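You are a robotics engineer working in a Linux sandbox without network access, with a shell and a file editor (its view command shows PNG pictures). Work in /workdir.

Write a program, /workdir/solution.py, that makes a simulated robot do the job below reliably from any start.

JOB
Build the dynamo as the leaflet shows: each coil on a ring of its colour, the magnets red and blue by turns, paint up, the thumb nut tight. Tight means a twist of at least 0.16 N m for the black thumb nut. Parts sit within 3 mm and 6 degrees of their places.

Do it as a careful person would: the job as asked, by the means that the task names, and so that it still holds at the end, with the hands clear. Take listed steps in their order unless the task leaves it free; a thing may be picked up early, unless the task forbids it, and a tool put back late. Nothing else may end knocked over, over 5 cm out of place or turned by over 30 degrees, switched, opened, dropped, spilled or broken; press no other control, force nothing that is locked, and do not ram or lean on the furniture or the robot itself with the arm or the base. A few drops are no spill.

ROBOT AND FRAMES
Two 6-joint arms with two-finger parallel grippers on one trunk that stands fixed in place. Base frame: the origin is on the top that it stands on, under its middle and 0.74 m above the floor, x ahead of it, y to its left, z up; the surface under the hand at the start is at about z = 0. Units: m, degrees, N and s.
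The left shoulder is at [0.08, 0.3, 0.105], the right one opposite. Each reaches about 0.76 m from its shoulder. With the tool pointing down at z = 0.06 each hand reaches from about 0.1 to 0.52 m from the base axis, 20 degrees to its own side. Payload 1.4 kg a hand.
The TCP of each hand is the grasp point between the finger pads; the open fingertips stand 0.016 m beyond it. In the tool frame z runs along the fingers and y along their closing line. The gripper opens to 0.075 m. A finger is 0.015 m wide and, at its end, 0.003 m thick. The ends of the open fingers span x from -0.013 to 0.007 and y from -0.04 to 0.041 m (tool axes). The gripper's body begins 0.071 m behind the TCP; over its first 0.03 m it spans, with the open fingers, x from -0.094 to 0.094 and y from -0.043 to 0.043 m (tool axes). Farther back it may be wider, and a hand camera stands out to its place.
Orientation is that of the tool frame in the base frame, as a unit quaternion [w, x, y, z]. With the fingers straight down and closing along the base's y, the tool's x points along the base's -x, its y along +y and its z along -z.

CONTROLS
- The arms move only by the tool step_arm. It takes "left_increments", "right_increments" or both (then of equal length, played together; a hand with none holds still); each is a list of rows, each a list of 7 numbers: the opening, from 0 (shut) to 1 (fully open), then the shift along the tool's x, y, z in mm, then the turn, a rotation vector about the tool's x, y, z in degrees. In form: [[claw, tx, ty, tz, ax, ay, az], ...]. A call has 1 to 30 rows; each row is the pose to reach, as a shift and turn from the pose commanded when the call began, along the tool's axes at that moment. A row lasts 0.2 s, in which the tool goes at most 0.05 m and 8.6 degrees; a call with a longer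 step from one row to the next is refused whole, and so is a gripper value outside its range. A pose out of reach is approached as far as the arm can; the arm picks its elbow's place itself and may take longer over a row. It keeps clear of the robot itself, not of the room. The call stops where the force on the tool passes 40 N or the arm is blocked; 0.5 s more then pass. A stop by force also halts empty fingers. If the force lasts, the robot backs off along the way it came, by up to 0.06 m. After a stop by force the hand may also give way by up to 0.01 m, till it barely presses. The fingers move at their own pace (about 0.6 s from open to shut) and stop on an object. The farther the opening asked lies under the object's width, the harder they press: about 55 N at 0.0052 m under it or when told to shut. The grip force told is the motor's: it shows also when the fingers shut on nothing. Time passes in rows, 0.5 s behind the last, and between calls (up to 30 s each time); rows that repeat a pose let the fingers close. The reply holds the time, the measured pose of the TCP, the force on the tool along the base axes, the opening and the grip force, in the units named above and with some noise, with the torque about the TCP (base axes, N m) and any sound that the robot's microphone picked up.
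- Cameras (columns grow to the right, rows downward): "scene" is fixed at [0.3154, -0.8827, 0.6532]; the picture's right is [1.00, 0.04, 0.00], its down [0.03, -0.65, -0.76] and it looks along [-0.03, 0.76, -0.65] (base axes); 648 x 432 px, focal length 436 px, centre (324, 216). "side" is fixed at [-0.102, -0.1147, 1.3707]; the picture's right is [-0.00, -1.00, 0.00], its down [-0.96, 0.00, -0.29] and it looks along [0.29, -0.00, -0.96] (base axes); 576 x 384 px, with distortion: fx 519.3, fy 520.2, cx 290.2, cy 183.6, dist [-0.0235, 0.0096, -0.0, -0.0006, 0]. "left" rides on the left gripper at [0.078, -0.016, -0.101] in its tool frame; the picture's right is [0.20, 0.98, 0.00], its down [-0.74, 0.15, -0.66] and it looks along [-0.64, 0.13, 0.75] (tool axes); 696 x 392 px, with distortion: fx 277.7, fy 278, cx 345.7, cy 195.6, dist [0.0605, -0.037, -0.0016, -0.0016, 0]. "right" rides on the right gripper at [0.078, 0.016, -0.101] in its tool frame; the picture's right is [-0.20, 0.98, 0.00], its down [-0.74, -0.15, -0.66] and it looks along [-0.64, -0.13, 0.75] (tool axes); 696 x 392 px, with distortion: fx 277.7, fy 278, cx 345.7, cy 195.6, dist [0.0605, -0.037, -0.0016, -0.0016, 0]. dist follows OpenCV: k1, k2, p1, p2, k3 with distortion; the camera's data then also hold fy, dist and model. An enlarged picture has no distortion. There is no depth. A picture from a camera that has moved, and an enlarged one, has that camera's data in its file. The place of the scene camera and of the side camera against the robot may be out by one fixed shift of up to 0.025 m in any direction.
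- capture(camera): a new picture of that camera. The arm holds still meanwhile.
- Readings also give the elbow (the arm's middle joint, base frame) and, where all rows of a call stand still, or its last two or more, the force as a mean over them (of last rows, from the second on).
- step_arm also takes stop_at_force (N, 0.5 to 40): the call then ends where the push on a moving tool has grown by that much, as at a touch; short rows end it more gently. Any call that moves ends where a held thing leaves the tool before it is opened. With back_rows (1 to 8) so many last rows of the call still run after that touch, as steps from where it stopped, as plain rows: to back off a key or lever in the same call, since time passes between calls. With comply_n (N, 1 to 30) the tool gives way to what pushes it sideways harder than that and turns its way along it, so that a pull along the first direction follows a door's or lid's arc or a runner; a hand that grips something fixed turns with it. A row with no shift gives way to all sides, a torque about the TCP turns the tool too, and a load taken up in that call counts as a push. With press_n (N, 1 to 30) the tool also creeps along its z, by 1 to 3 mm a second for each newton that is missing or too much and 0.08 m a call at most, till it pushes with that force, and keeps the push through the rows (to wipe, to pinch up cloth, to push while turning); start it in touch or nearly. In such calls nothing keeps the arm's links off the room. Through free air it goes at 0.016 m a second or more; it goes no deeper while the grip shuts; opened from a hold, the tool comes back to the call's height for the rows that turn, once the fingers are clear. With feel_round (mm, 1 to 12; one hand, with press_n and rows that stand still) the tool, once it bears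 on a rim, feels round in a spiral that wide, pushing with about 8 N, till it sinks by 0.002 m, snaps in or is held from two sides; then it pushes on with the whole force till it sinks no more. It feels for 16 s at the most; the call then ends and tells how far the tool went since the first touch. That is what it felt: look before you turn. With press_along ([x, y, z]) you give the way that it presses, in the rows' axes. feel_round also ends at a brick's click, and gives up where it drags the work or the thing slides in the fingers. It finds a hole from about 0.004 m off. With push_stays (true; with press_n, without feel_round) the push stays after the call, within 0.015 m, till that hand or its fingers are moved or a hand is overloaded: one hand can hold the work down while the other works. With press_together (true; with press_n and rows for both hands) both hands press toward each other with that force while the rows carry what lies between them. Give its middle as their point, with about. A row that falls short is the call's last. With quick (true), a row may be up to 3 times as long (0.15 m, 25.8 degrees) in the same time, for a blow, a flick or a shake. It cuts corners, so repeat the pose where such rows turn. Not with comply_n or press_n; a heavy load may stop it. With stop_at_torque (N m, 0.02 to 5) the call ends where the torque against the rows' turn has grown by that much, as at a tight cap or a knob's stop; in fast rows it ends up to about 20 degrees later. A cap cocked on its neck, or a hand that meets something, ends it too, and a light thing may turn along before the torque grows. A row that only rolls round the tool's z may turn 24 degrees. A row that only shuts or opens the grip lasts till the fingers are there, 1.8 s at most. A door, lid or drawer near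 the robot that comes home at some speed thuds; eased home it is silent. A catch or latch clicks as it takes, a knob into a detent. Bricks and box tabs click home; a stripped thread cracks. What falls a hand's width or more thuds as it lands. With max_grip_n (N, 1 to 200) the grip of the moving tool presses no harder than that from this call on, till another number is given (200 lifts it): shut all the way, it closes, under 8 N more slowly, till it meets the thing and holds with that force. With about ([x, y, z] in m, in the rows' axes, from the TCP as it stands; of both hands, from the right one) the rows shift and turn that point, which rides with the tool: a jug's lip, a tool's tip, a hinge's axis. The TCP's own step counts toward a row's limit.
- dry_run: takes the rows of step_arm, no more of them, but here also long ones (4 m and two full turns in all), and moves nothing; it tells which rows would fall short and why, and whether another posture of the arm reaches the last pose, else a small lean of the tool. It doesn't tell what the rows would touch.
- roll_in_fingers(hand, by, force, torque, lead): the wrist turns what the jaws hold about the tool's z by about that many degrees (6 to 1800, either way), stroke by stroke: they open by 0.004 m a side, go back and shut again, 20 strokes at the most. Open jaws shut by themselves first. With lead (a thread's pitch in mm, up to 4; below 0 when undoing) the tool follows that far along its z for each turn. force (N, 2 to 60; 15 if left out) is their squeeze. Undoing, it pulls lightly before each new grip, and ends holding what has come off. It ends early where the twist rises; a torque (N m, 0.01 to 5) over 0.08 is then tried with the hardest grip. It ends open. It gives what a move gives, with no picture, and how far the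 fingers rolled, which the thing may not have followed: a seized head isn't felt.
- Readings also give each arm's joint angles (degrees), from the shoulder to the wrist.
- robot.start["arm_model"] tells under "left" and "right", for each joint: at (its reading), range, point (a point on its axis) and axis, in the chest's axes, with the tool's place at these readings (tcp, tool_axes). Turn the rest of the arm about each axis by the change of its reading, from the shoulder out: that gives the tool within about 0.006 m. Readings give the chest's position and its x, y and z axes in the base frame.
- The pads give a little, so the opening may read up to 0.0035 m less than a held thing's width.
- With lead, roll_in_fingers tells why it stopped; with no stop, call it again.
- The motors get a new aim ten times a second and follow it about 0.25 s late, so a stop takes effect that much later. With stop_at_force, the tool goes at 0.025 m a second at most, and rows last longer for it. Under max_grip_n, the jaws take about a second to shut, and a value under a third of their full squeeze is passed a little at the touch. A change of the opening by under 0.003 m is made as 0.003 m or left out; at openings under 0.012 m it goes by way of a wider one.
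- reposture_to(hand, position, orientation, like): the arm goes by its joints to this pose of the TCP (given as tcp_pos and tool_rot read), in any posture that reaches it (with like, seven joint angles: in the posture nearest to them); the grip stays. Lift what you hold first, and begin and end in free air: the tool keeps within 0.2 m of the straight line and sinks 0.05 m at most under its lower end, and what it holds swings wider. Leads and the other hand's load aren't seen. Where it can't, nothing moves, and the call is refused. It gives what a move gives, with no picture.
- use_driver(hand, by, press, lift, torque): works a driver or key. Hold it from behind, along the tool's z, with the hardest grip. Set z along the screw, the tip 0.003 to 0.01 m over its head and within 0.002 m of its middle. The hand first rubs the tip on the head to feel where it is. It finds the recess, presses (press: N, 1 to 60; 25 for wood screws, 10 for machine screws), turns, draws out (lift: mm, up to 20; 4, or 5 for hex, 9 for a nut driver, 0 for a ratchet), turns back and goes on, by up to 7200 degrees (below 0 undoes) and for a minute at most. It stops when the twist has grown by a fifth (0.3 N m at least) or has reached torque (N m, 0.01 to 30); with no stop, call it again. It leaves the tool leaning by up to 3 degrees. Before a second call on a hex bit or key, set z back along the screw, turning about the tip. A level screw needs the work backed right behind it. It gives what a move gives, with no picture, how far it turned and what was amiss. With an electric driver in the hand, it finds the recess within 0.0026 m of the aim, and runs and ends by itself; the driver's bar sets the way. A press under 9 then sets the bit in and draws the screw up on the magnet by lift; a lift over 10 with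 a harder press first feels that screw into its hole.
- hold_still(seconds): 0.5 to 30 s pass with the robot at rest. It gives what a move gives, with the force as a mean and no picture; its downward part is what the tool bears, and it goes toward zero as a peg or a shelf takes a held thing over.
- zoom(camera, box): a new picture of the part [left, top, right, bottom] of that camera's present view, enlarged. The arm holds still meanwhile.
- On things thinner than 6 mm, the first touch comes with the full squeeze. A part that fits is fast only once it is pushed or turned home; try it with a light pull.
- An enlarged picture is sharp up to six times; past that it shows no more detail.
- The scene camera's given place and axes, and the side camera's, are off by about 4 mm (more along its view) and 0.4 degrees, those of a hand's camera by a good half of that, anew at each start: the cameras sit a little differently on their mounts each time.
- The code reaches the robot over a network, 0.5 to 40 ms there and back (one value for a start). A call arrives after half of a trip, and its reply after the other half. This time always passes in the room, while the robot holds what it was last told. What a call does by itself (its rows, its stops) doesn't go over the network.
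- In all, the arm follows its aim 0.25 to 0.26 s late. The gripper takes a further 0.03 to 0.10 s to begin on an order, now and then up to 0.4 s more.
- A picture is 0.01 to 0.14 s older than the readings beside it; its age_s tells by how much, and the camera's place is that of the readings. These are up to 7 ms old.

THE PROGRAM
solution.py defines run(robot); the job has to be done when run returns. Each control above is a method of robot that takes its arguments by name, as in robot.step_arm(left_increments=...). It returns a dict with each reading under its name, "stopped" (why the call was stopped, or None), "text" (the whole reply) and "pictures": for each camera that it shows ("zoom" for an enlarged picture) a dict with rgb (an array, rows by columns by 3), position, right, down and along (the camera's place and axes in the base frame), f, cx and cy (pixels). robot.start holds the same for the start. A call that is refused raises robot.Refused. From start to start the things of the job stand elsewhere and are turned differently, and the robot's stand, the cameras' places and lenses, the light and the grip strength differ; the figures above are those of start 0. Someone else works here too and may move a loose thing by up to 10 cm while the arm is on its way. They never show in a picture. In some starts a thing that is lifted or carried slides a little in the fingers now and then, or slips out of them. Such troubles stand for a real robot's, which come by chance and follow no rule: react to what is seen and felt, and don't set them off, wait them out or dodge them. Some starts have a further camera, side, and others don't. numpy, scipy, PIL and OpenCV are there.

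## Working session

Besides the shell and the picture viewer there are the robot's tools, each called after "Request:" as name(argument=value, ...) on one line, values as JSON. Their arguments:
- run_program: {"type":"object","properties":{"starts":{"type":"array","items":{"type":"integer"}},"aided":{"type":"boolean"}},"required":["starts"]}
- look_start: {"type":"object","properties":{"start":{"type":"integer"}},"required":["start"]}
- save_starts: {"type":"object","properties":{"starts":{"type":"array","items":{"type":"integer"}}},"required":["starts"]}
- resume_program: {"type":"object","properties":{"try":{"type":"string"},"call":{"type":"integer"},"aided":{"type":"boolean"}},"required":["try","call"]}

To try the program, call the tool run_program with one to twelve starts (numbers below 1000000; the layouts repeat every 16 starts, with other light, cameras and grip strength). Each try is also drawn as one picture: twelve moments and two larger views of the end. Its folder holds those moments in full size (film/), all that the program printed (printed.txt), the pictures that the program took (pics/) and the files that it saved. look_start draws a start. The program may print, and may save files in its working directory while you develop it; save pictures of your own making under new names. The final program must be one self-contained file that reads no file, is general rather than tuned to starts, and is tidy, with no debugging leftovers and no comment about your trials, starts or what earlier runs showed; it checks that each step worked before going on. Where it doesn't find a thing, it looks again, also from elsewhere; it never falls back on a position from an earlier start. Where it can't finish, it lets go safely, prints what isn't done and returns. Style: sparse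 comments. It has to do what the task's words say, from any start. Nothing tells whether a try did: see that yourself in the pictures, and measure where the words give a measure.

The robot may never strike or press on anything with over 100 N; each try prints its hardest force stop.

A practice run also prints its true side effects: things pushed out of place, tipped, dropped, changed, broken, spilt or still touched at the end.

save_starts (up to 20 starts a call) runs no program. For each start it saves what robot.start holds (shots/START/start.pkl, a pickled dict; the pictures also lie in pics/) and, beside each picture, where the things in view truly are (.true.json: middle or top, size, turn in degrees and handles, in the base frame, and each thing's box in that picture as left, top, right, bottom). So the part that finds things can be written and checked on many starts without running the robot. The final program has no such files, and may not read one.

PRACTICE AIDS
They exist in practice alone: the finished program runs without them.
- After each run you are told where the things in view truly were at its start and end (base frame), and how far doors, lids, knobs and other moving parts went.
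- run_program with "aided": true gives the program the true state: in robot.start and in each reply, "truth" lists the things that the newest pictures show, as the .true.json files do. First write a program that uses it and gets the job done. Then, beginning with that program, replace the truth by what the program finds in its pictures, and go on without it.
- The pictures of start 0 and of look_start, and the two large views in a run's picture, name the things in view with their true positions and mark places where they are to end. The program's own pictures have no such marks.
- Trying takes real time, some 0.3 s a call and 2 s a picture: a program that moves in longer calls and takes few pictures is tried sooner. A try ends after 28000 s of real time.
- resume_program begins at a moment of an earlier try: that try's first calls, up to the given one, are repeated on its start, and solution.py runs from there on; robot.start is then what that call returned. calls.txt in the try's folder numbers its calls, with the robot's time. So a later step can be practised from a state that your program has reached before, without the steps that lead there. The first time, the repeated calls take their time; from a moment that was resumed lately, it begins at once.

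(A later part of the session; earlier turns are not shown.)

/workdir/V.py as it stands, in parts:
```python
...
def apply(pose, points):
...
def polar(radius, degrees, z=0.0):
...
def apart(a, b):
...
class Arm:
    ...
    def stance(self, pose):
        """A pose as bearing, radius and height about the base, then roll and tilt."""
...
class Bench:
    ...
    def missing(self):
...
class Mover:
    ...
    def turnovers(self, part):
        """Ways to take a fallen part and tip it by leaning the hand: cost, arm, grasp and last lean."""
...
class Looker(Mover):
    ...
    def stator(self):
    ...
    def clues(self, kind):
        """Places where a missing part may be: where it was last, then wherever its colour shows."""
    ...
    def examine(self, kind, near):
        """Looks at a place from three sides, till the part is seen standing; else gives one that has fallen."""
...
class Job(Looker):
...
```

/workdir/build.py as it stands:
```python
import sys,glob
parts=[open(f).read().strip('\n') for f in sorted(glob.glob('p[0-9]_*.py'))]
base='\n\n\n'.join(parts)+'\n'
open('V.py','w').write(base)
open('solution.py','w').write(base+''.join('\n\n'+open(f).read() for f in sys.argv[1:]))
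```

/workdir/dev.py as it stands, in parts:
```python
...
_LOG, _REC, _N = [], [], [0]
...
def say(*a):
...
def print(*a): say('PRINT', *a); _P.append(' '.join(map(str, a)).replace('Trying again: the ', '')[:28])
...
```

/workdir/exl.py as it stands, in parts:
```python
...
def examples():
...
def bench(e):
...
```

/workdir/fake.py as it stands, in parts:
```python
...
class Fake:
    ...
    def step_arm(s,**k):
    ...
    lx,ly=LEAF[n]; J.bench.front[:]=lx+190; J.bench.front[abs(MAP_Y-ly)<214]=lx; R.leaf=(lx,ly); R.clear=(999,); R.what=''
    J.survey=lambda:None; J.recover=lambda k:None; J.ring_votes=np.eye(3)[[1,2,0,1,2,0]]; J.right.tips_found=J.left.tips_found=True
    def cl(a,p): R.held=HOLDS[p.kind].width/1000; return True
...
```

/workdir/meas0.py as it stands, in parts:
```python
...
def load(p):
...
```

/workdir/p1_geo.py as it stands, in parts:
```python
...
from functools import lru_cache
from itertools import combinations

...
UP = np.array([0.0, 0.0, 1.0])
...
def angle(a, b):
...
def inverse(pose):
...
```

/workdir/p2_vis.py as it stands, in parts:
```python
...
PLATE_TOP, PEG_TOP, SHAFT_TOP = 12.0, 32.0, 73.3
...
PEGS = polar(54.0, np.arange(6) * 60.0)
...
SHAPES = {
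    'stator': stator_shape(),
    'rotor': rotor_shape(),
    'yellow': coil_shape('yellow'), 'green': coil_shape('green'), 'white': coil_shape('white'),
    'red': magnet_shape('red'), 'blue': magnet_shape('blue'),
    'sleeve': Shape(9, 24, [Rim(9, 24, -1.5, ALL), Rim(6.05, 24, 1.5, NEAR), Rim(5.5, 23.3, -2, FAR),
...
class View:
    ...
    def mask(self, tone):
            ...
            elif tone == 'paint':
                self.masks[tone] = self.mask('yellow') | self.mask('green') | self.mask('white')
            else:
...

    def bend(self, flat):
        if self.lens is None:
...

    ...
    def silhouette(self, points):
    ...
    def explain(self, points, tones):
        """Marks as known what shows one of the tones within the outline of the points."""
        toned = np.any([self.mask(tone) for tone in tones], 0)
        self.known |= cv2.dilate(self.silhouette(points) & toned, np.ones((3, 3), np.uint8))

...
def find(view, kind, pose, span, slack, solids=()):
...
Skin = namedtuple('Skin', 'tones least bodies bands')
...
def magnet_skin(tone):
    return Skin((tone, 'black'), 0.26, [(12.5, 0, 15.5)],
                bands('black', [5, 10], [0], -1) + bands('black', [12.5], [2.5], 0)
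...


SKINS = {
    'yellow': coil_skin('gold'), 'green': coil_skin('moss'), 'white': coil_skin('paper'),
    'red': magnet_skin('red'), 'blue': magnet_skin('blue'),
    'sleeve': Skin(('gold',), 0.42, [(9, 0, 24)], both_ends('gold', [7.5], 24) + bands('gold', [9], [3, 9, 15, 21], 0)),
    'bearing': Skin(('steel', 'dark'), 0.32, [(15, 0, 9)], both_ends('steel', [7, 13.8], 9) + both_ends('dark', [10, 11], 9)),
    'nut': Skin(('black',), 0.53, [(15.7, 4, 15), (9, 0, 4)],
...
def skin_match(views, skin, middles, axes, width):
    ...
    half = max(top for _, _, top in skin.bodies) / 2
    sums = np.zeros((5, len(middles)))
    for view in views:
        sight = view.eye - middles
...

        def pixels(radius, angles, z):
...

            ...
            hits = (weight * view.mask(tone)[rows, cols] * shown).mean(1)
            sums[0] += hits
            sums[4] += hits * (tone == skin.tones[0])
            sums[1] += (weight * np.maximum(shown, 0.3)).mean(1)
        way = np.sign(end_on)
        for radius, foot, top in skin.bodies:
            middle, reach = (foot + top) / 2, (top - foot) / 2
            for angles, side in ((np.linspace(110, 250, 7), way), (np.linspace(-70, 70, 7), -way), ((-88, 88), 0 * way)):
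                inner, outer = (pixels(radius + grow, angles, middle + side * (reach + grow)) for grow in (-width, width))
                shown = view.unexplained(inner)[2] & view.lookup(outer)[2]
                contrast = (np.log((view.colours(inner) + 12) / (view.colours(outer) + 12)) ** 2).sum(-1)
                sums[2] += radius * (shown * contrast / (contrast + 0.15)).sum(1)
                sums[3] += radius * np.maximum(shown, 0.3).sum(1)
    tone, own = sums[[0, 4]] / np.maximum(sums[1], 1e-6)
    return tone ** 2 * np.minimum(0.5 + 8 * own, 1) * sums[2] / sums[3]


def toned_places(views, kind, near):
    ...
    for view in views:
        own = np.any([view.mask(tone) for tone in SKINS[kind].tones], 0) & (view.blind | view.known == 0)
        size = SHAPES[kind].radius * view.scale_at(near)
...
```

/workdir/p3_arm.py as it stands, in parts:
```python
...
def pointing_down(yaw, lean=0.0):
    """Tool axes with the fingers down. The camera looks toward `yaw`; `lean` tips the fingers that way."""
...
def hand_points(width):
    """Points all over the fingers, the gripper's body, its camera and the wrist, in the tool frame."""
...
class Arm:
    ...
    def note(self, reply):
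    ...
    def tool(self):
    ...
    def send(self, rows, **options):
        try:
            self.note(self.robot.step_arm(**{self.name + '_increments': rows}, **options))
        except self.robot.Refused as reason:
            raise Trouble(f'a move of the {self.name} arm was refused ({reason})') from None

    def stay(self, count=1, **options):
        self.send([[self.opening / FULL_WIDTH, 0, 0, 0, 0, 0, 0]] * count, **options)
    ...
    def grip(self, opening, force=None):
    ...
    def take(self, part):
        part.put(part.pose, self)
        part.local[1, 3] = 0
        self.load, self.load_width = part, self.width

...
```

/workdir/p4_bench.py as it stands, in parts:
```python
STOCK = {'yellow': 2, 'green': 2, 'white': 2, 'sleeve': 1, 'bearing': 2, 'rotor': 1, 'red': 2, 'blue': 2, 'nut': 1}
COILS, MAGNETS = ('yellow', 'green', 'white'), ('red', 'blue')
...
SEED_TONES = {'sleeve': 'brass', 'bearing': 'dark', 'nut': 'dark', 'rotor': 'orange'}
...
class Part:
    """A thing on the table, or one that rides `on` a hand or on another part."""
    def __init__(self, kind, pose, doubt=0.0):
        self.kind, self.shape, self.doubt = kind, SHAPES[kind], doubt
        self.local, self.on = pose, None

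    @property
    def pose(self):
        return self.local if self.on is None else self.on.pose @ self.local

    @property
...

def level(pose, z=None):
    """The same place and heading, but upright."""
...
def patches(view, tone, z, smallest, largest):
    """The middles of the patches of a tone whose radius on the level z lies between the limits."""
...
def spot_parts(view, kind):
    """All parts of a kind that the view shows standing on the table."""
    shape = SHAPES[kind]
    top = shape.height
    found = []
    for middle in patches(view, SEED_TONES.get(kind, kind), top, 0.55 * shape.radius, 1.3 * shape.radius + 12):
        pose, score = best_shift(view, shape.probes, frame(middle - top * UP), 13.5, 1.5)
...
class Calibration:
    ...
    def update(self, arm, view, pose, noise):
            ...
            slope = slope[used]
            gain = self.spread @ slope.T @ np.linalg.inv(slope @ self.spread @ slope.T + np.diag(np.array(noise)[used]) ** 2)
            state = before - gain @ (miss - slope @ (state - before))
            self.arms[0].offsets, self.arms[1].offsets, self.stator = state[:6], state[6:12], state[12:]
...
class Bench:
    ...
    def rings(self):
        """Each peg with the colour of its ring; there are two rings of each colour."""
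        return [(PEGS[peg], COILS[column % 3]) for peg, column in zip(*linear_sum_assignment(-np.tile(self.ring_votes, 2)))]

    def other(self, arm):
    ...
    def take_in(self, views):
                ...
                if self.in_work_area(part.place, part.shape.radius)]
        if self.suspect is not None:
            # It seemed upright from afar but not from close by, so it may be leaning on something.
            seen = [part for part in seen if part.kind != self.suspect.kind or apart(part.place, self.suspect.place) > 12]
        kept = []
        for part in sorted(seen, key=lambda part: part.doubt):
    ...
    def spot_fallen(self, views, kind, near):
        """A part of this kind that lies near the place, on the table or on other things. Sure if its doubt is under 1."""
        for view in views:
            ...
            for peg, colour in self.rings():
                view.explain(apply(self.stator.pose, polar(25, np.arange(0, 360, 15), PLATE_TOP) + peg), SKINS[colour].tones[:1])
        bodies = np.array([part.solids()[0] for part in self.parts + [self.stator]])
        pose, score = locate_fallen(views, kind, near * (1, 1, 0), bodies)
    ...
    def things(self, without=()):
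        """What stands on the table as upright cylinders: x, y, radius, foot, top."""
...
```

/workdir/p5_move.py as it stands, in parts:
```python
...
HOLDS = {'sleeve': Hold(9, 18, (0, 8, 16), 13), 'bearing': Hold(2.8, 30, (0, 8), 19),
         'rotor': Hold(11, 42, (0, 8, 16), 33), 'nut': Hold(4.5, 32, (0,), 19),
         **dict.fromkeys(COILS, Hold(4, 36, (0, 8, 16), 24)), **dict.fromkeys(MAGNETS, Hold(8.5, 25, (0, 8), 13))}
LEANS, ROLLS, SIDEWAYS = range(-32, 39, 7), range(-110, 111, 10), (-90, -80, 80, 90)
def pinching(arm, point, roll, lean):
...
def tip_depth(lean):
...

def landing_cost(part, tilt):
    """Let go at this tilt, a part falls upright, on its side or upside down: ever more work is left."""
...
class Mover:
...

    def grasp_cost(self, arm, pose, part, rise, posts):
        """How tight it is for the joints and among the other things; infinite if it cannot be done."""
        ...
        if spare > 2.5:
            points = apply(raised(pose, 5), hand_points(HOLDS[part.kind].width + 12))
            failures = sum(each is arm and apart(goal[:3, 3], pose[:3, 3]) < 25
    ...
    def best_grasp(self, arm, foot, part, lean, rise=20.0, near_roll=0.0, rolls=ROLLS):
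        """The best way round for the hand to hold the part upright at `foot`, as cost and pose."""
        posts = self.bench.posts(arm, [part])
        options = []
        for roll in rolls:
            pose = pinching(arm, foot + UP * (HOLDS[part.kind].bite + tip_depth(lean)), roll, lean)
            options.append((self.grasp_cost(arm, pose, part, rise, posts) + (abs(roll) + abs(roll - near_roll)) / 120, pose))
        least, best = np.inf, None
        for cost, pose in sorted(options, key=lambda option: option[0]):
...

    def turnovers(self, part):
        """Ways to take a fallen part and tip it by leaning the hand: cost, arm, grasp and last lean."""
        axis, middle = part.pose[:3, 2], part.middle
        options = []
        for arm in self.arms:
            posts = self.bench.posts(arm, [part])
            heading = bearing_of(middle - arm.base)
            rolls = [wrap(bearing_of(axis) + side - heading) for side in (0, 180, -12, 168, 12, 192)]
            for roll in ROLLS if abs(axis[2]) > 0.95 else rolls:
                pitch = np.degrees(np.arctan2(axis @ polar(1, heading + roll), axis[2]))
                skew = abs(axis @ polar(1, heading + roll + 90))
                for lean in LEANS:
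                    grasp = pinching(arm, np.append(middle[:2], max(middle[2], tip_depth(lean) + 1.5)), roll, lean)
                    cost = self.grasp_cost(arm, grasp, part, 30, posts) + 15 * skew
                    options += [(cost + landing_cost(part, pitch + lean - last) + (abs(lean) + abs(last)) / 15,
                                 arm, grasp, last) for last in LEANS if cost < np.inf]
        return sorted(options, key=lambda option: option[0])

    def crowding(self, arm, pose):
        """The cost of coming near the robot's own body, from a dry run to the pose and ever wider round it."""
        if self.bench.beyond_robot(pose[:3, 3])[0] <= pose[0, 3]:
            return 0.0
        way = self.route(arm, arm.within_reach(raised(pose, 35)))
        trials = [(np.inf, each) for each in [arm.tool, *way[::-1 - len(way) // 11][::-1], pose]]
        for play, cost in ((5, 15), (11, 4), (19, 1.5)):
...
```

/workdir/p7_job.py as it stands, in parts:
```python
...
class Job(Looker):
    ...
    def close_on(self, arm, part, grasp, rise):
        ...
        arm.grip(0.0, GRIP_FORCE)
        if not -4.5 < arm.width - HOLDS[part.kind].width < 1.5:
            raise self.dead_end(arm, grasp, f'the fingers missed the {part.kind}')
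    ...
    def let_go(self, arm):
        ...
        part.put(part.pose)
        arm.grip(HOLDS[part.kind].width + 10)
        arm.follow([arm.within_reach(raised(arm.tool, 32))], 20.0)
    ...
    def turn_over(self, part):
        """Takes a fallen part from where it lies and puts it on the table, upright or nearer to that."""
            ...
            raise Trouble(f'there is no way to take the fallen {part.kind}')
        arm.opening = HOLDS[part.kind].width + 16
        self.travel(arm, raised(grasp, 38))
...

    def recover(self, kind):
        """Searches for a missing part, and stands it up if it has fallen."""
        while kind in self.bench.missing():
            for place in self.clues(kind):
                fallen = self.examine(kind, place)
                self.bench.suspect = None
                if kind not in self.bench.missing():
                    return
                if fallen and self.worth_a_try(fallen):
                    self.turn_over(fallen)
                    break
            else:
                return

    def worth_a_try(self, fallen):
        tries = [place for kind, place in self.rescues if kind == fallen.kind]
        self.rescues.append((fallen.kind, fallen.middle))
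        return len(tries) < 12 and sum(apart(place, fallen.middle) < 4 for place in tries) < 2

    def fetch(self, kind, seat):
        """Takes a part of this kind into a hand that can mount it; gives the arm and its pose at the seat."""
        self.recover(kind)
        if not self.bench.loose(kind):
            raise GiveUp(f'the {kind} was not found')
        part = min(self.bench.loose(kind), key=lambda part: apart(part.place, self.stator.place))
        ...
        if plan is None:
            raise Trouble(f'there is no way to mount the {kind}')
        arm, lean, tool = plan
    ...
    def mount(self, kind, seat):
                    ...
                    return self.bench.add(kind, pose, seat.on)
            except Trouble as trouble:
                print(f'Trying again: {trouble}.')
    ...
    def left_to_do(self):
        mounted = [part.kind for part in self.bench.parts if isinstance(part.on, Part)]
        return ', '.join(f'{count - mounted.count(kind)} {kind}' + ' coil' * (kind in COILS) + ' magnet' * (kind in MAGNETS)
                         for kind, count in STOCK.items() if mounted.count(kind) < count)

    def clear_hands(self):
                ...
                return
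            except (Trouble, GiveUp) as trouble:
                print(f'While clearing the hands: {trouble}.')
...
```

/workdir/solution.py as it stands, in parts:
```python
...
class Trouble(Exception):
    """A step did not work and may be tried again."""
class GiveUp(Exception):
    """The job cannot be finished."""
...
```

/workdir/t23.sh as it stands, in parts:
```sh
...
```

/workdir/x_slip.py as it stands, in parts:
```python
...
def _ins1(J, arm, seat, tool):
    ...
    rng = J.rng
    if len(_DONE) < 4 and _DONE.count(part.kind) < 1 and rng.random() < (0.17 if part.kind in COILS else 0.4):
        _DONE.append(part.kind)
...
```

```bash
cd /workdir && python3 - <<'E'
s=open('p2_vis.py').read()
s=s.replace("Skin((tone, 'black'), 0.26,","Skin((tone, 'black'), 0.23,").replace("Skin(('gold',), 0.42,","Skin(('gold',), 0.3,").replace("Skin(('steel', 'dark'), 0.32,","Skin(('steel', 'dark'), 0.27,")
open('p2_vis.py','w').write(s)
s=open('p4_bench.py').read()
s=s.replace('''                view.explain(apply(self.stator.pose, polar(25, np.arange(0, 360, 15), PLATE_TOP) + peg), SKINS[colour].tones[:1])
''','''                for radius, tone in ((25, SKINS[colour].tones[0]), (13, 'gold')):
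                    view.explain(apply(self.stator.pose, polar(radius, np.arange(0, 360, 15), PLATE_TOP) + peg), [tone])
''')
open('p4_bench.py','w').write(s)
s=open('fake.py').read().replace("J.ring_votes=","J.bench.ring_votes="); open('fake.py','w').write(s)
E
python3 build.py dev.py
cat > t26.py <<'E'
# which of the found fallen parts can be taken?
import sys,time; sys.argv=sys.argv[:1]; from exl import *; from fake import Fake
o=sorted(pickle.load(open('v/n50.pk','rb'))+pickle.load(open('v/n51.pk','rb')),key=lambda o:o['i']); E={e['tag'][2:]:e for e in examples()}
for x in o:
    if x['true'] is None or x['tag'] not in E: continue
    e=E[x['tag']]
    if apart(x['middle'],e['stator'][:2,3])>110: continue
    J=Job(Fake(0)); B=bench(e); J.bench.stator,J.bench.parts,J.bench.front=B.stator,B.parts,B.front
    p=Part(x['kind'],x['pose']); t0=time.time(); opts=J.turnovers(p)
    print(x['tag'],x['kind'],f"tilt {x['tilt']:.0f}",p.middle,len(opts),[(round(c,1),a.name[0],np.round(a.stance(g)[2:4]).tolist(),l) for c,a,g,l,*_ in opts[:1]],f'{time.time()-t0:.1f}s')
E
OMP_NUM_THREADS=1 python3 t26.py
```

```text
7_49.409 bearing tilt 134 [ 314.5 -119.2   11.2] 121 [(np.float64(7.4), 'r', [22.0, 54.0], 31)] 0.2s
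7_50.117 yellow tilt 29 [260.5 138.4  15.8] 352 [(np.float64(2.1), 'l', [27.0, -33.0], -25)] 0.2s
7_50.168 green tilt 144 [205.9  76.6  30.1] 88 [(np.float64(14.2), 'r', [39.0, -45.0], -4)] 0.3s
7_50.268 sleeve tilt 29 [276.3  58.   28.5] 22 [(np.float64(17.3), 'l', [39.0, 66.0], -32)] 0.2s
7_50.394 sleeve tilt 153 [275.8  55.6  26.7] 0 [] 0.3s
7_52.262 bearing tilt 154 [401.   43.   10.2] 264 [(np.float64(6.6), 'l', [21.0, 9.0], 31)] 0.2s
7_53.162 white tilt 25 [249.6 169.7  15.3] 286 [(np.float64(2.0), 'l', [26.0, -32.0], -11)] 0.2s
7_54.395 red tilt 16 [256.2 -30.6  45.3] 836 [(np.float64(13.3), 'r', [56.0, 20.0], 3)] 1.1s
7_54.497 red tilt 25 [253.2 -30.1  49.7] 693 [(np.float64(6.1), 'r', [60.0, -120.0], 3)] 0.2s
7_54.524 red tilt 24 [254.2 -29.6  46.1] 286 [(np.float64(9.2), 'r', [55.0, 28.0], 10)] 0.2s
7_54.627 red tilt 27 [254.3 -30.7  49.7] 737 [(np.float64(12.1), 'r', [60.0, -115.0], 3)] 0.3s
7_56.73 green tilt 32 [387.6   8.2  18.7] 396 [(np.float64(2.9), 'l', [30.0, 63.0], 31)] 0.2s
7_56.106 green tilt 152 [387.9  10.   18.5] 374 [(np.float64(2.3), 'l', [29.0, 60.0], 31)] 0.2s
7_56.157 white tilt 0 [349.2  31.5  22.8] 1188 [(np.float64(4.4), 'r', [34.0, -10.0], 3)] 1.1s
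7_56.339 white tilt 167 [348.4  30.1  22.9] 968 [(np.float64(8.1), 'r', [34.0, 90.0], 3)] 1.1s
7_56.409 white tilt 180 [348.1  30.2  23.8] 1078 [(np.float64(4.4), 'r', [35.0, -90.0], 3)] 1.1s
7_56.574 white tilt 174 [349.3  33.4  22.1] 1639 [(np.float64(4.8), 'r', [33.0, -10.0], -4)] 1.1s
7_56.769 bearing tilt 151 [219.4  42.8  12.9] 583 [(np.float64(2.1), 'r', [23.0, 72.0], 10)] 0.2s
7_56.779 bearing tilt 33 [221.2  44.5  10. ] 495 [(np.float64(4.2), 'r', [21.0, -100.0], -11)] 0.3s
7_56.841 rotor tilt 19 [338.3 -99.6  39.5] 748 [(np.float64(1.7), 'r', [51.0, 79.0], -18)] 0.2s
7_57.186 white tilt 90 [ 234.6 -137.1   30.2] 242 [(np.float64(15.1), 'r', [39.0, -8.0], -32)] 0.2s
7_60.50 green tilt 0 [304.2 -61.4  20.6] 1166 [(np.float64(4.4), 'r', [32.0, -50.0], 3)] 1.1s
7_60.56 green tilt 180 [303.2 -61.   19.7] 1111 [(np.float64(4.4), 'r', [31.0, -50.0], 3)] 1.1s
7_60.333 sleeve tilt 90 [289.5 -99.8  20.1] 0 [] 0.2s
7_60.474 sleeve tilt 90 [ 290.5 -100.4   19.6] 0 [] 0.2s
7_61.297 bearing tilt 0 [346.6  19.7  34.6] 3113 [(np.float64(0.4), 'r', [46.0, -70.0], 3)] 0.9s
7_61.495 bearing tilt 90 [248.6 -54.6  16.2] 209 [(np.float64(15.1), 'r', [25.0, -25.0], -32)] 0.3s
7_62.154 green tilt 39 [308.4  66.4  27.8] 0 [] 0.2s
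7_62.274 yellow tilt 90 [328.   -3.3  27.3] 0 [] 0.2s
7_62.360 yellow tilt 90 [327.7  -4.7  29.2] 33 [(np.float64(21.1), 'r', [38.0, -26.0], -32)] 0.2s
```

```bash
cd /workdir && python3 - <<'E'
s=open('p5_move.py').read()
a=s.index("    def turnovers("); b=s.index("    def crowding(")
s=s[:a]+'''    def turnovers(self, part):
        """Ways to take a fallen part and tip it by leaning the hand: cost, arm, grasp and last lean."""
        axis, middle = part.pose[:3, 2], part.middle
        options = []
        for high in (False, True):
            for arm in self.arms:
                posts = self.bench.posts(arm, [part])
                for roll, lean in product(range(-120, 121, 6), LEANS):
                    held = pinching(arm, middle, roll, lean)[:3, :3].T @ axis
                    by_faces = abs(held[1]) > 0.7
                    skew = np.hypot(held[0], held[2]) if by_faces else abs(held[1])
                    if skew > 0.35:
                        continue
                    lift = high * (3 + (0.5 * part.shape.radius if by_faces else 0.35 * part.shape.height * abs(axis[2])))
                    grasp = pinching(arm, np.append(middle[:2], max(middle[2] + lift, tip_depth(lean) + 1.5)), roll, lean)
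                    cost = self.grasp_cost(arm, grasp, span(part, grasp), 30, posts) + 15 * skew + 6 * high
                    options += [(cost + landing_cost(part, angle(pointing_down(0, last) @ held, UP))
                                 + (abs(lean) + abs(last)) / 15, arm, grasp, last) for last in LEANS if cost < np.inf]
            options.sort(key=lambda option: option[0])
            if options and options[0][0] < 16:
                break
        return options

'''+s[b:]
s=s.replace('''def landing_cost(part, tilt):''','''def span(part, tool):
    """How wide the part is between the fingers."""
    return part.shape.height if abs(part.pose[:3, 2] @ tool[:3, 1]) > 0.7 else HOLDS[part.kind].width


def landing_cost(part, tilt):''')
s=s.replace("def grasp_cost(self, arm, pose, part, rise, posts):","def grasp_cost(self, arm, pose, width, rise, posts):").replace("hand_points(HOLDS[part.kind].width + 12))","hand_points(width + 12))")
s=s.replace('''        posts = self.bench.posts(arm, [part])
        options = []
        for roll in rolls:
            pose = pinching(arm, foot + UP * (HOLDS[part.kind].bite + tip_depth(lean)), roll, lean)
            options.append((self.grasp_cost(arm, pose, part, rise, posts) + (abs(roll) + abs(roll - near_roll)) / 120, pose))
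''','''        hold, posts = HOLDS[part.kind], self.bench.posts(arm, [part])
        options = []
        for roll in rolls:
            pose = pinching(arm, foot + UP * (hold.bite + tip_depth(lean)), roll, lean)
            rolling = (abs(roll) + abs(roll - near_roll)) / 120
            options.append((self.grasp_cost(arm, pose, hold.width, rise, posts) + rolling, pose))
''')
s=s.replace("def span(","def width_between(").replace("span(part, grasp)","width_between(part, grasp)")
open('p5_move.py','w').write(s)
s=open('p1_geo.py').read().replace("import combinations","import combinations, product"); open('p1_geo.py','w').write(s)
s=open('p3_arm.py').read()
s=s.replace("        part.local[1, 3] = 0\n","        part.local[1, 3] -= apply(inverse(self.tool), part.middle)[1]\n"); open('p3_arm.py','w').write(s)
s=open('p7_job.py').read()
s=s.replace("arm.width - HOLDS[part.kind].width < 1.5","arm.width - width_between(part, grasp) < 1.5")
s=s.replace("arm.opening = HOLDS[part.kind].width + 16","arm.opening = width_between(part, grasp) + 15")
s=s.replace("arm.grip(HOLDS[part.kind].width + 10)","arm.grip(width_between(part, arm.tool) + 10)")
a=s.index("    def recover("); b=s.index("    def fetch(")
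s=s[:a]+'''    def recover(self, kind):
        """Searches for a missing part, and stands it up if it has fallen. A doubtful find is tried last."""
        while kind in self.bench.missing():
            finds = []
            for place in self.clues(kind):
                fallen = self.examine(kind, place)
                self.bench.suspect = None
                if kind not in self.bench.missing():
                    return
                if fallen and self.worth_a_try(fallen):
                    finds.append(fallen)
                    if fallen.doubt < 1:
                        break
            if not finds or kind not in self.bench.missing():
                return
            fallen = min(finds, key=lambda part: part.doubt)
            self.rescues.append((kind, fallen.middle))
            self.turn_over(fallen)

    def worth_a_try(self, fallen):
        tries = [place for kind, place in self.rescues if kind == fallen.kind]
        return len(tries) < 12 and sum(apart(place, fallen.middle) < 4 for place in tries) < 2

'''+s[b:]
open('p7_job.py','w').write(s)
E
python3 build.py dev.py; OMP_NUM_THREADS=1 python3 t26.py | sed 's/np.float64//'
```

```text
7_49.409 bearing tilt 134 [ 314.5 -119.2   11.2] 275 [((7.4), 'r', [22.0, 54.0], 31)] 0.7s
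7_50.117 yellow tilt 29 [260.5 138.4  15.8] 2354 [((2.5), 'l', [27.0, -30.0], -25)] 1.1s
7_50.168 green tilt 144 [205.9  76.6  30.1] 1298 [((10.3), 'l', [39.0, 97.0], -4)] 1.2s
7_50.268 sleeve tilt 29 [276.3  58.   28.5] 1276 [((11.3), 'r', [39.0, -24.0], -4)] 1.3s
7_50.394 sleeve tilt 153 [275.8  55.6  26.7] 946 [((12.7), 'l', [38.0, 78.0], -11)] 1.4s
7_52.262 bearing tilt 154 [401.   43.   10.2] 550 [((6.7), 'r', [21.0, 108.0], -25)] 1.1s
7_53.162 white tilt 25 [249.6 169.7  15.3] 1331 [((2.3), 'l', [26.0, -30.0], -11)] 1.2s
7_54.395 red tilt 16 [256.2 -30.6  45.3] 1518 [((10.7), 'r', [55.0, 24.0], 10)] 2.3s
7_54.497 red tilt 25 [253.2 -30.1  49.7] 3751 [((6.2), 'r', [60.0, -119.0], 3)] 1.1s
7_54.524 red tilt 24 [254.2 -29.6  46.1] 1925 [((10.1), 'r', [55.0, 24.0], 10)] 0.9s
7_54.627 red tilt 27 [254.3 -30.7  49.7] 3410 [((10.9), 'r', [61.0, 114.0], -4)] 0.8s
7_56.73 green tilt 32 [387.6   8.2  18.7] 2211 [((3.0), 'l', [30.0, -114.0], -25)] 0.5s
7_56.106 green tilt 152 [387.9  10.   18.5] 2640 [((2.4), 'l', [29.0, 60.0], 31)] 0.6s
7_56.157 white tilt 0 [349.2  31.5  22.8] 1947 [((4.4), 'r', [34.0, -96.0], 3)] 1.2s
7_56.339 white tilt 167 [348.4  30.1  22.9] 1496 [((5.2), 'l', [34.0, 84.0], 10)] 1.2s
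7_56.409 white tilt 180 [348.1  30.2  23.8] 1573 [((4.4), 'r', [35.0, -96.0], 3)] 1.2s
7_56.574 white tilt 174 [349.3  33.4  22.1] 2750 [((4.7), 'l', [33.0, -96.0], 3)] 1.3s
7_56.769 bearing tilt 151 [219.4  42.8  12.9] 2200 [((2.2), 'r', [23.0, 72.0], 10)] 0.7s
7_56.779 bearing tilt 33 [221.2  44.5  10. ] 913 [((4.2), 'l', [21.0, 24.0], -11)] 0.7s
7_56.841 rotor tilt 19 [338.3 -99.6  39.5] 5291 [((1.8), 'r', [50.0, -101.0], 3)] 1.1s
7_57.186 white tilt 90 [ 234.6 -137.1   30.2] 1914 [((16.1), 'r', [39.0, -6.0], -32)] 1.3s
7_60.50 green tilt 0 [304.2 -61.4  20.6] 1991 [((3.0), 'r', [31.0, -36.0], -11)] 1.4s
7_60.56 green tilt 180 [303.2 -61.   19.7] 1925 [((3.0), 'r', [30.0, -36.0], -11)] 1.4s
7_60.333 sleeve tilt 90 [289.5 -99.8  20.1] 1782 [((25.2), 'r', [38.0, 103.0], 3)] 1.3s
7_60.474 sleeve tilt 90 [ 290.5 -100.4   19.6] 2387 [((22.3), 'r', [31.0, -72.0], 3)] 1.4s
7_61.297 bearing tilt 0 [346.6  19.7  34.6] 5390 [((0.4), 'r', [46.0, -66.0], 3)] 1.3s
7_61.495 bearing tilt 90 [248.6 -54.6  16.2] 561 [((15.4), 'r', [25.0, -25.0], -32)] 0.7s
7_62.154 green tilt 39 [308.4  66.4  27.8] 352 [((13.2), 'l', [38.0, -36.0], -4)] 0.5s
7_62.274 yellow tilt 90 [328.   -3.3  27.3] 440 [((24.2), 'l', [41.0, 72.0], -32)] 1.1s
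7_62.360 yellow tilt 90 [327.7  -4.7  29.2] 1375 [((16.5), 'l', [42.0, -119.0], 38)] 1.1s
```

```bash
cd /workdir && python3 - <<'E'
s=open('p3_arm.py').read()
s=s.replace('''        try:
            self.note(self.robot.step_arm(**{self.name + '_increments': rows}, **options))
        except self.robot.Refused as reason:
            raise Trouble(f'a move of the {self.name} arm was refused ({reason})') from None
''','''        self.note(self.robot.step_arm(**{self.name + '_increments': rows}, **options))
''')
open('p3_arm.py','w').write(s)
s=open('p7_job.py').read()
s=s.replace("except Trouble as trouble:","except (Trouble, self.robot.Refused) as trouble:").replace("except (Trouble, GiveUp) as trouble:","except (Trouble, GiveUp, self.robot.Refused) as trouble:")
open('p7_job.py','w').write(s)
E
python3 build.py; awk 'length>120{print FILENAME":"FNR": "length}' p[0-9]_*.py; python3 -m pyflakes solution.py 2>&1 | head; grep -n '#' solution.py | wc -l; wc -l solution.py
```

```text
p2_vis.py:409: 126
p2_vis.py:447: 121
p2_vis.py:448: 122
p4_bench.py:154: 125
p4_bench.py:181: 124
p4_bench.py:207: 122
p4_bench.py:230: 122
p4_bench.py:238: 122
p5_move.py:156: 122
p5_move.py:157: 122
p7_job.py:373: 124
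python3.13: No module named pyflakes
17
2019 solution.py
```

```bash
cd /workdir && python3 - <<'E'
def rep(f,*pairs):
    s=open(f).read()
    for a,b in pairs:
        assert s.count(a)==1,(f,a)
        s=s.replace(a,b)
    open(f,'w').write(s)
rep('p2_vis.py',
("""    'bearing': Skin(('steel', 'dark'), 0.27, [(15, 0, 9)], both_ends""","""    'bearing': Skin(('steel', 'dark'), 0.27, [(15, 0, 9)],
                    both_ends"""),
("""        way = np.sign(end_on)
""","""        way = np.sign(end_on)
        arcs = (np.linspace(110, 250, 7), way), (np.linspace(-70, 70, 7), -way), ((-88, 88), 0 * way)
"""),
("""            for angles, side in ((np.linspace(110, 250, 7), way), (np.linspace(-70, 70, 7), -way), ((-88, 88), 0 * way)):
                inner, outer = (pixels(radius + grow, angles, middle + side * (reach + grow)) for grow in (-width, width))
""","""            for angles, side in arcs:
                inner, outer = (pixels(radius + mm, angles, middle + side * (reach + mm)) for mm in (-width, width))
"""),
("    sums = np.zeros((5, len(middles)))\n","    toned, painted, samples, edged, outline = np.zeros((5, len(middles)))\n"),
("""            sums[0] += hits
            sums[4] += hits * (tone == skin.tones[0])
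            sums[1] +=""","""            toned += hits
            painted += hits * (tone == skin.tones[0])
            samples +="""),
("sums[2] += radius","edged += radius"),("sums[3] += radius","outline += radius"),
("""    tone, own = sums[[0, 4]] / np.maximum(sums[1], 1e-6)
    return tone ** 2 * np.minimum(0.5 + 8 * own, 1) * sums[2] / sums[3]""","""    samples = np.maximum(samples, 1e-6)
    return (toned / samples) ** 2 * np.minimum(0.5 + 8 * painted / samples, 1) * edged / outline"""),
("""        toned = np.any([self.mask(tone) for tone in tones], 0)
        self.known |= cv2.dilate(self.silhouette(points) & toned, np.ones((3, 3), np.uint8))""","""        self.known |= cv2.dilate(self.silhouette(points) & self.any_of(tones), np.ones((3, 3), np.uint8))"""),
("""    def bend(self, flat):""","""    def any_of(self, tones):
        return np.any([self.mask(tone) for tone in tones], 0)

    def bend(self, flat):"""),
("self.mask('yellow') | self.mask('green') | self.mask('white')","self.any_of(('yellow', 'green', 'white'))"),
("own = np.any([view.mask(tone) for tone in SKINS[kind].tones], 0) & (view.blind | view.known == 0)","own = view.any_of(SKINS[kind].tones) & (view.blind == 0) & (view.known == 0)"),
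)
rep('p4_bench.py',
("""            gain = self.spread @ slope.T @ np.linalg.inv(slope @ self.spread @ slope.T + np.diag(np.array(noise)[used]) ** 2)
""","""            expected = slope @ self.spread @ slope.T + np.diag(np.array(noise)[used]) ** 2
            gain = self.spread @ slope.T @ np.linalg.inv(expected)
"""),
("""        return [(PEGS[peg], COILS[column % 3]) for peg, column in zip(*linear_sum_assignment(-np.tile(self.ring_votes, 2)))]
""","""        pegs, columns = linear_sum_assignment(-np.tile(self.ring_votes, 2))
        return [(PEGS[peg], COILS[column % 3]) for peg, column in zip(pegs, columns)]
"""),
("""        if self.suspect is not None:
            # It seemed upright from afar but not from close by, so it may be leaning on something.
            seen = [part for part in seen if part.kind != self.suspect.kind or apart(part.place, self.suspect.place) > 12]
""","""        suspect = self.suspect
        if suspect is not None:
            # It seemed upright from afar but not from close by, so it may be leaning on something.
            seen = [part for part in seen if part.kind != suspect.kind or apart(part.place, suspect.place) > 12]
"""),
("""        shape = SHAPES[kind]
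        places = []
        for place in patches(view, SEED_TONES.get(kind, kind), shape.height, 0.4 * shape.radius, 1.3 * shape.radius + 15):
""","""        radius, height = SHAPES[kind][:2]
        places = []
        for place in patches(view, SEED_TONES.get(kind, kind), height, 0.4 * radius, 1.3 * radius + 15):
"""),
('''"""A part of this kind that lies near the place, on the table or on other things. Sure if its doubt is under 1."""''','''"""A part that lies near the place, on the table or on other things. A doubt under 1 is a sure find."""'''),
)
rep('p5_move.py',
("""                    lift = high * (3 + (0.5 * part.shape.radius if by_faces else 0.35 * part.shape.height * abs(axis[2])))
                    grasp = pinching(arm, np.append(middle[:2], max(middle[2] + lift, tip_depth(lean) + 1.5)), roll, lean)
""","""                    lift = 3 + (0.5 * part.shape.radius if by_faces else 0.35 * part.shape.height * abs(axis[2]))
                    z = max(middle[2] + high * lift, tip_depth(lean) + 1.5)
                    grasp = pinching(arm, np.append(middle[:2], z), roll, lean)
"""))
rep('p7_job.py',
("""        return ', '.join(f'{count - mounted.count(kind)} {kind}' + ' coil' * (kind in COILS) + ' magnet' * (kind in MAGNETS)
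                         for kind, count in STOCK.items() if mounted.count(kind) < count)
""","""        return ', '.join(f'{name_of(kind)} ({count - mounted.count(kind)})'
                         for kind, count in STOCK.items() if mounted.count(kind) < count)
"""))
rep('p4_bench.py',("""def level(pose, z=None):""","""def name_of(kind):
    return kind + ' coil' * (kind in COILS) + ' magnet' * (kind in MAGNETS)


def level(pose, z=None):"""),
("""        self.local, self.on = pose, None

""","""        self.local, self.on = pose, None

    def __str__(self):
        return name_of(self.kind)

"""))
import re
for f in ('p3_arm.py','p6_look.py','p7_job.py'):
    s=open(f).read()
    s=re.sub(r"\{(self\.load|arm\.load|part|wheel)\.kind\}",r"{\1}",s).replace("the {kind} ","the {name_of(kind)} ").replace("the {kind}'","the {name_of(kind)}'")
    open(f,'w').write(s)
E
python3 build.py; awk 'length>120{print FILENAME":"FNR": "length}' p[0-9]_*.py; grep -n "f'" solution.py
python3 - <<'E'
# unused names
import ast,re
s=open('/workdir/solution.py').read(); t=ast.parse(s)
names=[n.name for n in ast.walk(t) if isinstance(n,(ast.FunctionDef,ast.ClassDef))]+[x.id for n in t.body if isinstance(n,ast.Assign) for tg in n.targets for x in ast.walk(tg) if isinstance(x,ast.Name)]+[a.asname or a.name for n in t.body if isinstance(n,(ast.Import,ast.ImportFrom)) for a in n.names]
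print([n for n in names if len(re.findall(r'\b'+n+r'\b',s))<2])
E
python3 build.py dev.py; OMP_NUM_THREADS=1 python3 fake.py 0 2 5 2>&1 | cut -c1-250 | grep -v 'nut does not'; OMP_NUM_THREADS=1 python3 t26.py | sed 's/np.float64//' | tail -4;  T=t22.py bash t17.sh 54.395 62.274 56.157 50.268 61.297 57.453 60.50 49.332
```

```text
186:        self.focal = np.array([picture['f'], picture.get('fy') or picture['f']], float)
789:            raise Trouble(f'something is in the way of the {self.name} hand')
803:            raise Trouble(f'the {self.name} wrist has no room to turn')
820:            raise Trouble(f'the {self.load} slipped out of the fingers')
1346:            raise self.dead_end(arm, goal, f'the {arm.name} arm did not get through')
1577:            raise Trouble(f'the {wheel} is not where it was')
1602:            raise Trouble(f'the {part} is not where it was')
1617:            raise Trouble(f'the {part} has shifted in the fingers')
1662:                raise Trouble(f'there is no way to take the {part}')
1675:            raise self.dead_end(arm, grasp, f'the fingers met something beside the {part}')
1679:            raise self.dead_end(arm, grasp, f'the fingers missed the {part}')
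1746:            raise Trouble(f'the {part} is out of reach')
1757:            raise Trouble(f'there is no way to take the fallen {part}')
1791:            raise GiveUp(f'the {name_of(kind)} was not found')
1798:            raise Trouble(f'there is no way to mount the {name_of(kind)}')
1823:                raise Trouble(f'the {part} has tilted in the fingers')
1836:            raise Trouble(f'the {part} does not go in')
1955:                raise GiveUp(f'there is no free place for the {arm.load}')
1981:                print(f'Trying again: {trouble}.')
1982:        raise GiveUp(f'the {name_of(kind)} could not be mounted')
1991:                print(f'Trying again: {trouble}.')
2011:        return ', '.join(f'{name_of(kind)} ({count - mounted.count(kind)})'
2023:                print(f'While clearing the hands: {trouble}.')
2032:        print(f'Not finished, as {reason}. Not mounted: {job.left_to_do()}.')
['__str__']
0 (30, 'yellow[455.  11.]') 5s sim 596s gre:r0 whi:r0 yel:r0 gre:l0 whi:l16 yel:r0 sle:l16 bea:r0 rot:r0 bea:l0 bea:r0 red:r0 red:r0 blu:r0 blu:r0 nut:r0
2 (17, 'bearing[428. 325.]') 8s sim 610s gre:r0 whi:l0 yel:l0 gre:l0 whi:l0 yel:l0 sle:l0 bea:l0 rot:r0 bea:l0 red:l0 red:r0 blu:r0 blu:r0 nut:r0
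5 (17, 'sleeve[526. 369.]') 8s sim 599s gre:l0 whi:l0 yel:l0 gre:l0 whi:l0 yel:l0 sle:l0 bea:l0 rot:r16 bea:l0 red:l0 red:l0 blu:l0 blu:r0 nut:r0 nut:l0
7_61.495 bearing tilt 90 [248.6 -54.6  16.2] 561 [((15.4), 'r', [25.0, -25.0], -32)] 0.7s
7_62.154 green tilt 39 [308.4  66.4  27.8] 352 [((13.2), 'l', [38.0, -36.0], -4)] 0.5s
7_62.274 yellow tilt 90 [328.   -3.3  27.3] 440 [((24.2), 'l', [41.0, 72.0], -32)] 1.0s
7_62.360 yellow tilt 90 [327.7  -4.7  29.2] 1375 [((16.5), 'l', [42.0, -119.0], 38)] 1.1s
8 2.538316249847412
```

View /workdir/v/a.png

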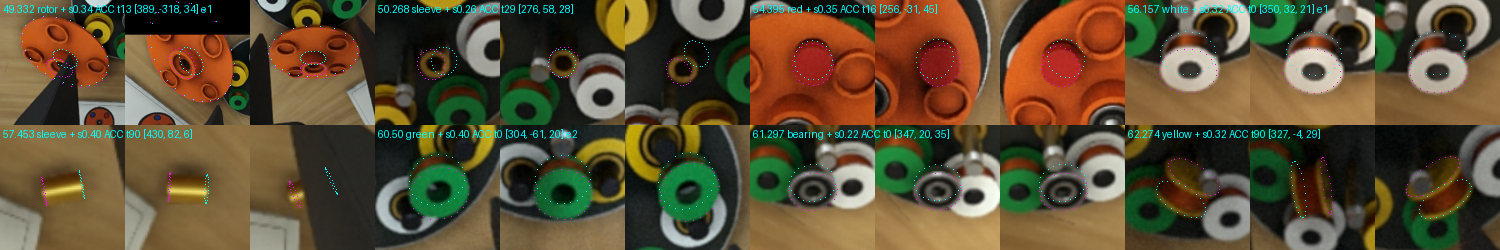

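```bash
cd /workdir && cat >> x_slip.py <<'E'
# cap the run, and leave the nut out
_send0 = Arm.send
_CAP = [0]
def _send1(arm, rows, **k):
    _send0(arm, rows, **k)
    if not _CAP[0] and _REC and isinstance(_REC[-1][2], dict) and _REC[-1][2]['clock'] > 1250:
        _CAP[0] = 1; raise GiveUp('CAP')
Arm.send = _send1
_mount0 = Job.mount
def _mount1(J, kind, seat):
    if kind == 'nut': raise GiveUp('OK to nut')
    return _mount0(J, kind, seat)
Job.mount = _mount1
_sf0 = Bench.spot_fallen
def _sf1(B, views, kind, near):
    r = _sf0(B, views, kind, near)
    say('<< spot_fallen', kind, near, *((r.middle, 'tilt', angle(r.pose[:3, 2], UP), 'doubt', r.doubt) if r else ('none',)))
    return r
Bench.spot_fallen = _sf1
E
sed -i 's/(0.17 if part.kind in COILS else 0.4)/(0.3 if part.kind in COILS + MAGNETS else 0.25)/' x_slip.py
python3 build.py dev.py x_slip.py && python3 -c "
import solution"
```

```text
(no output)
```

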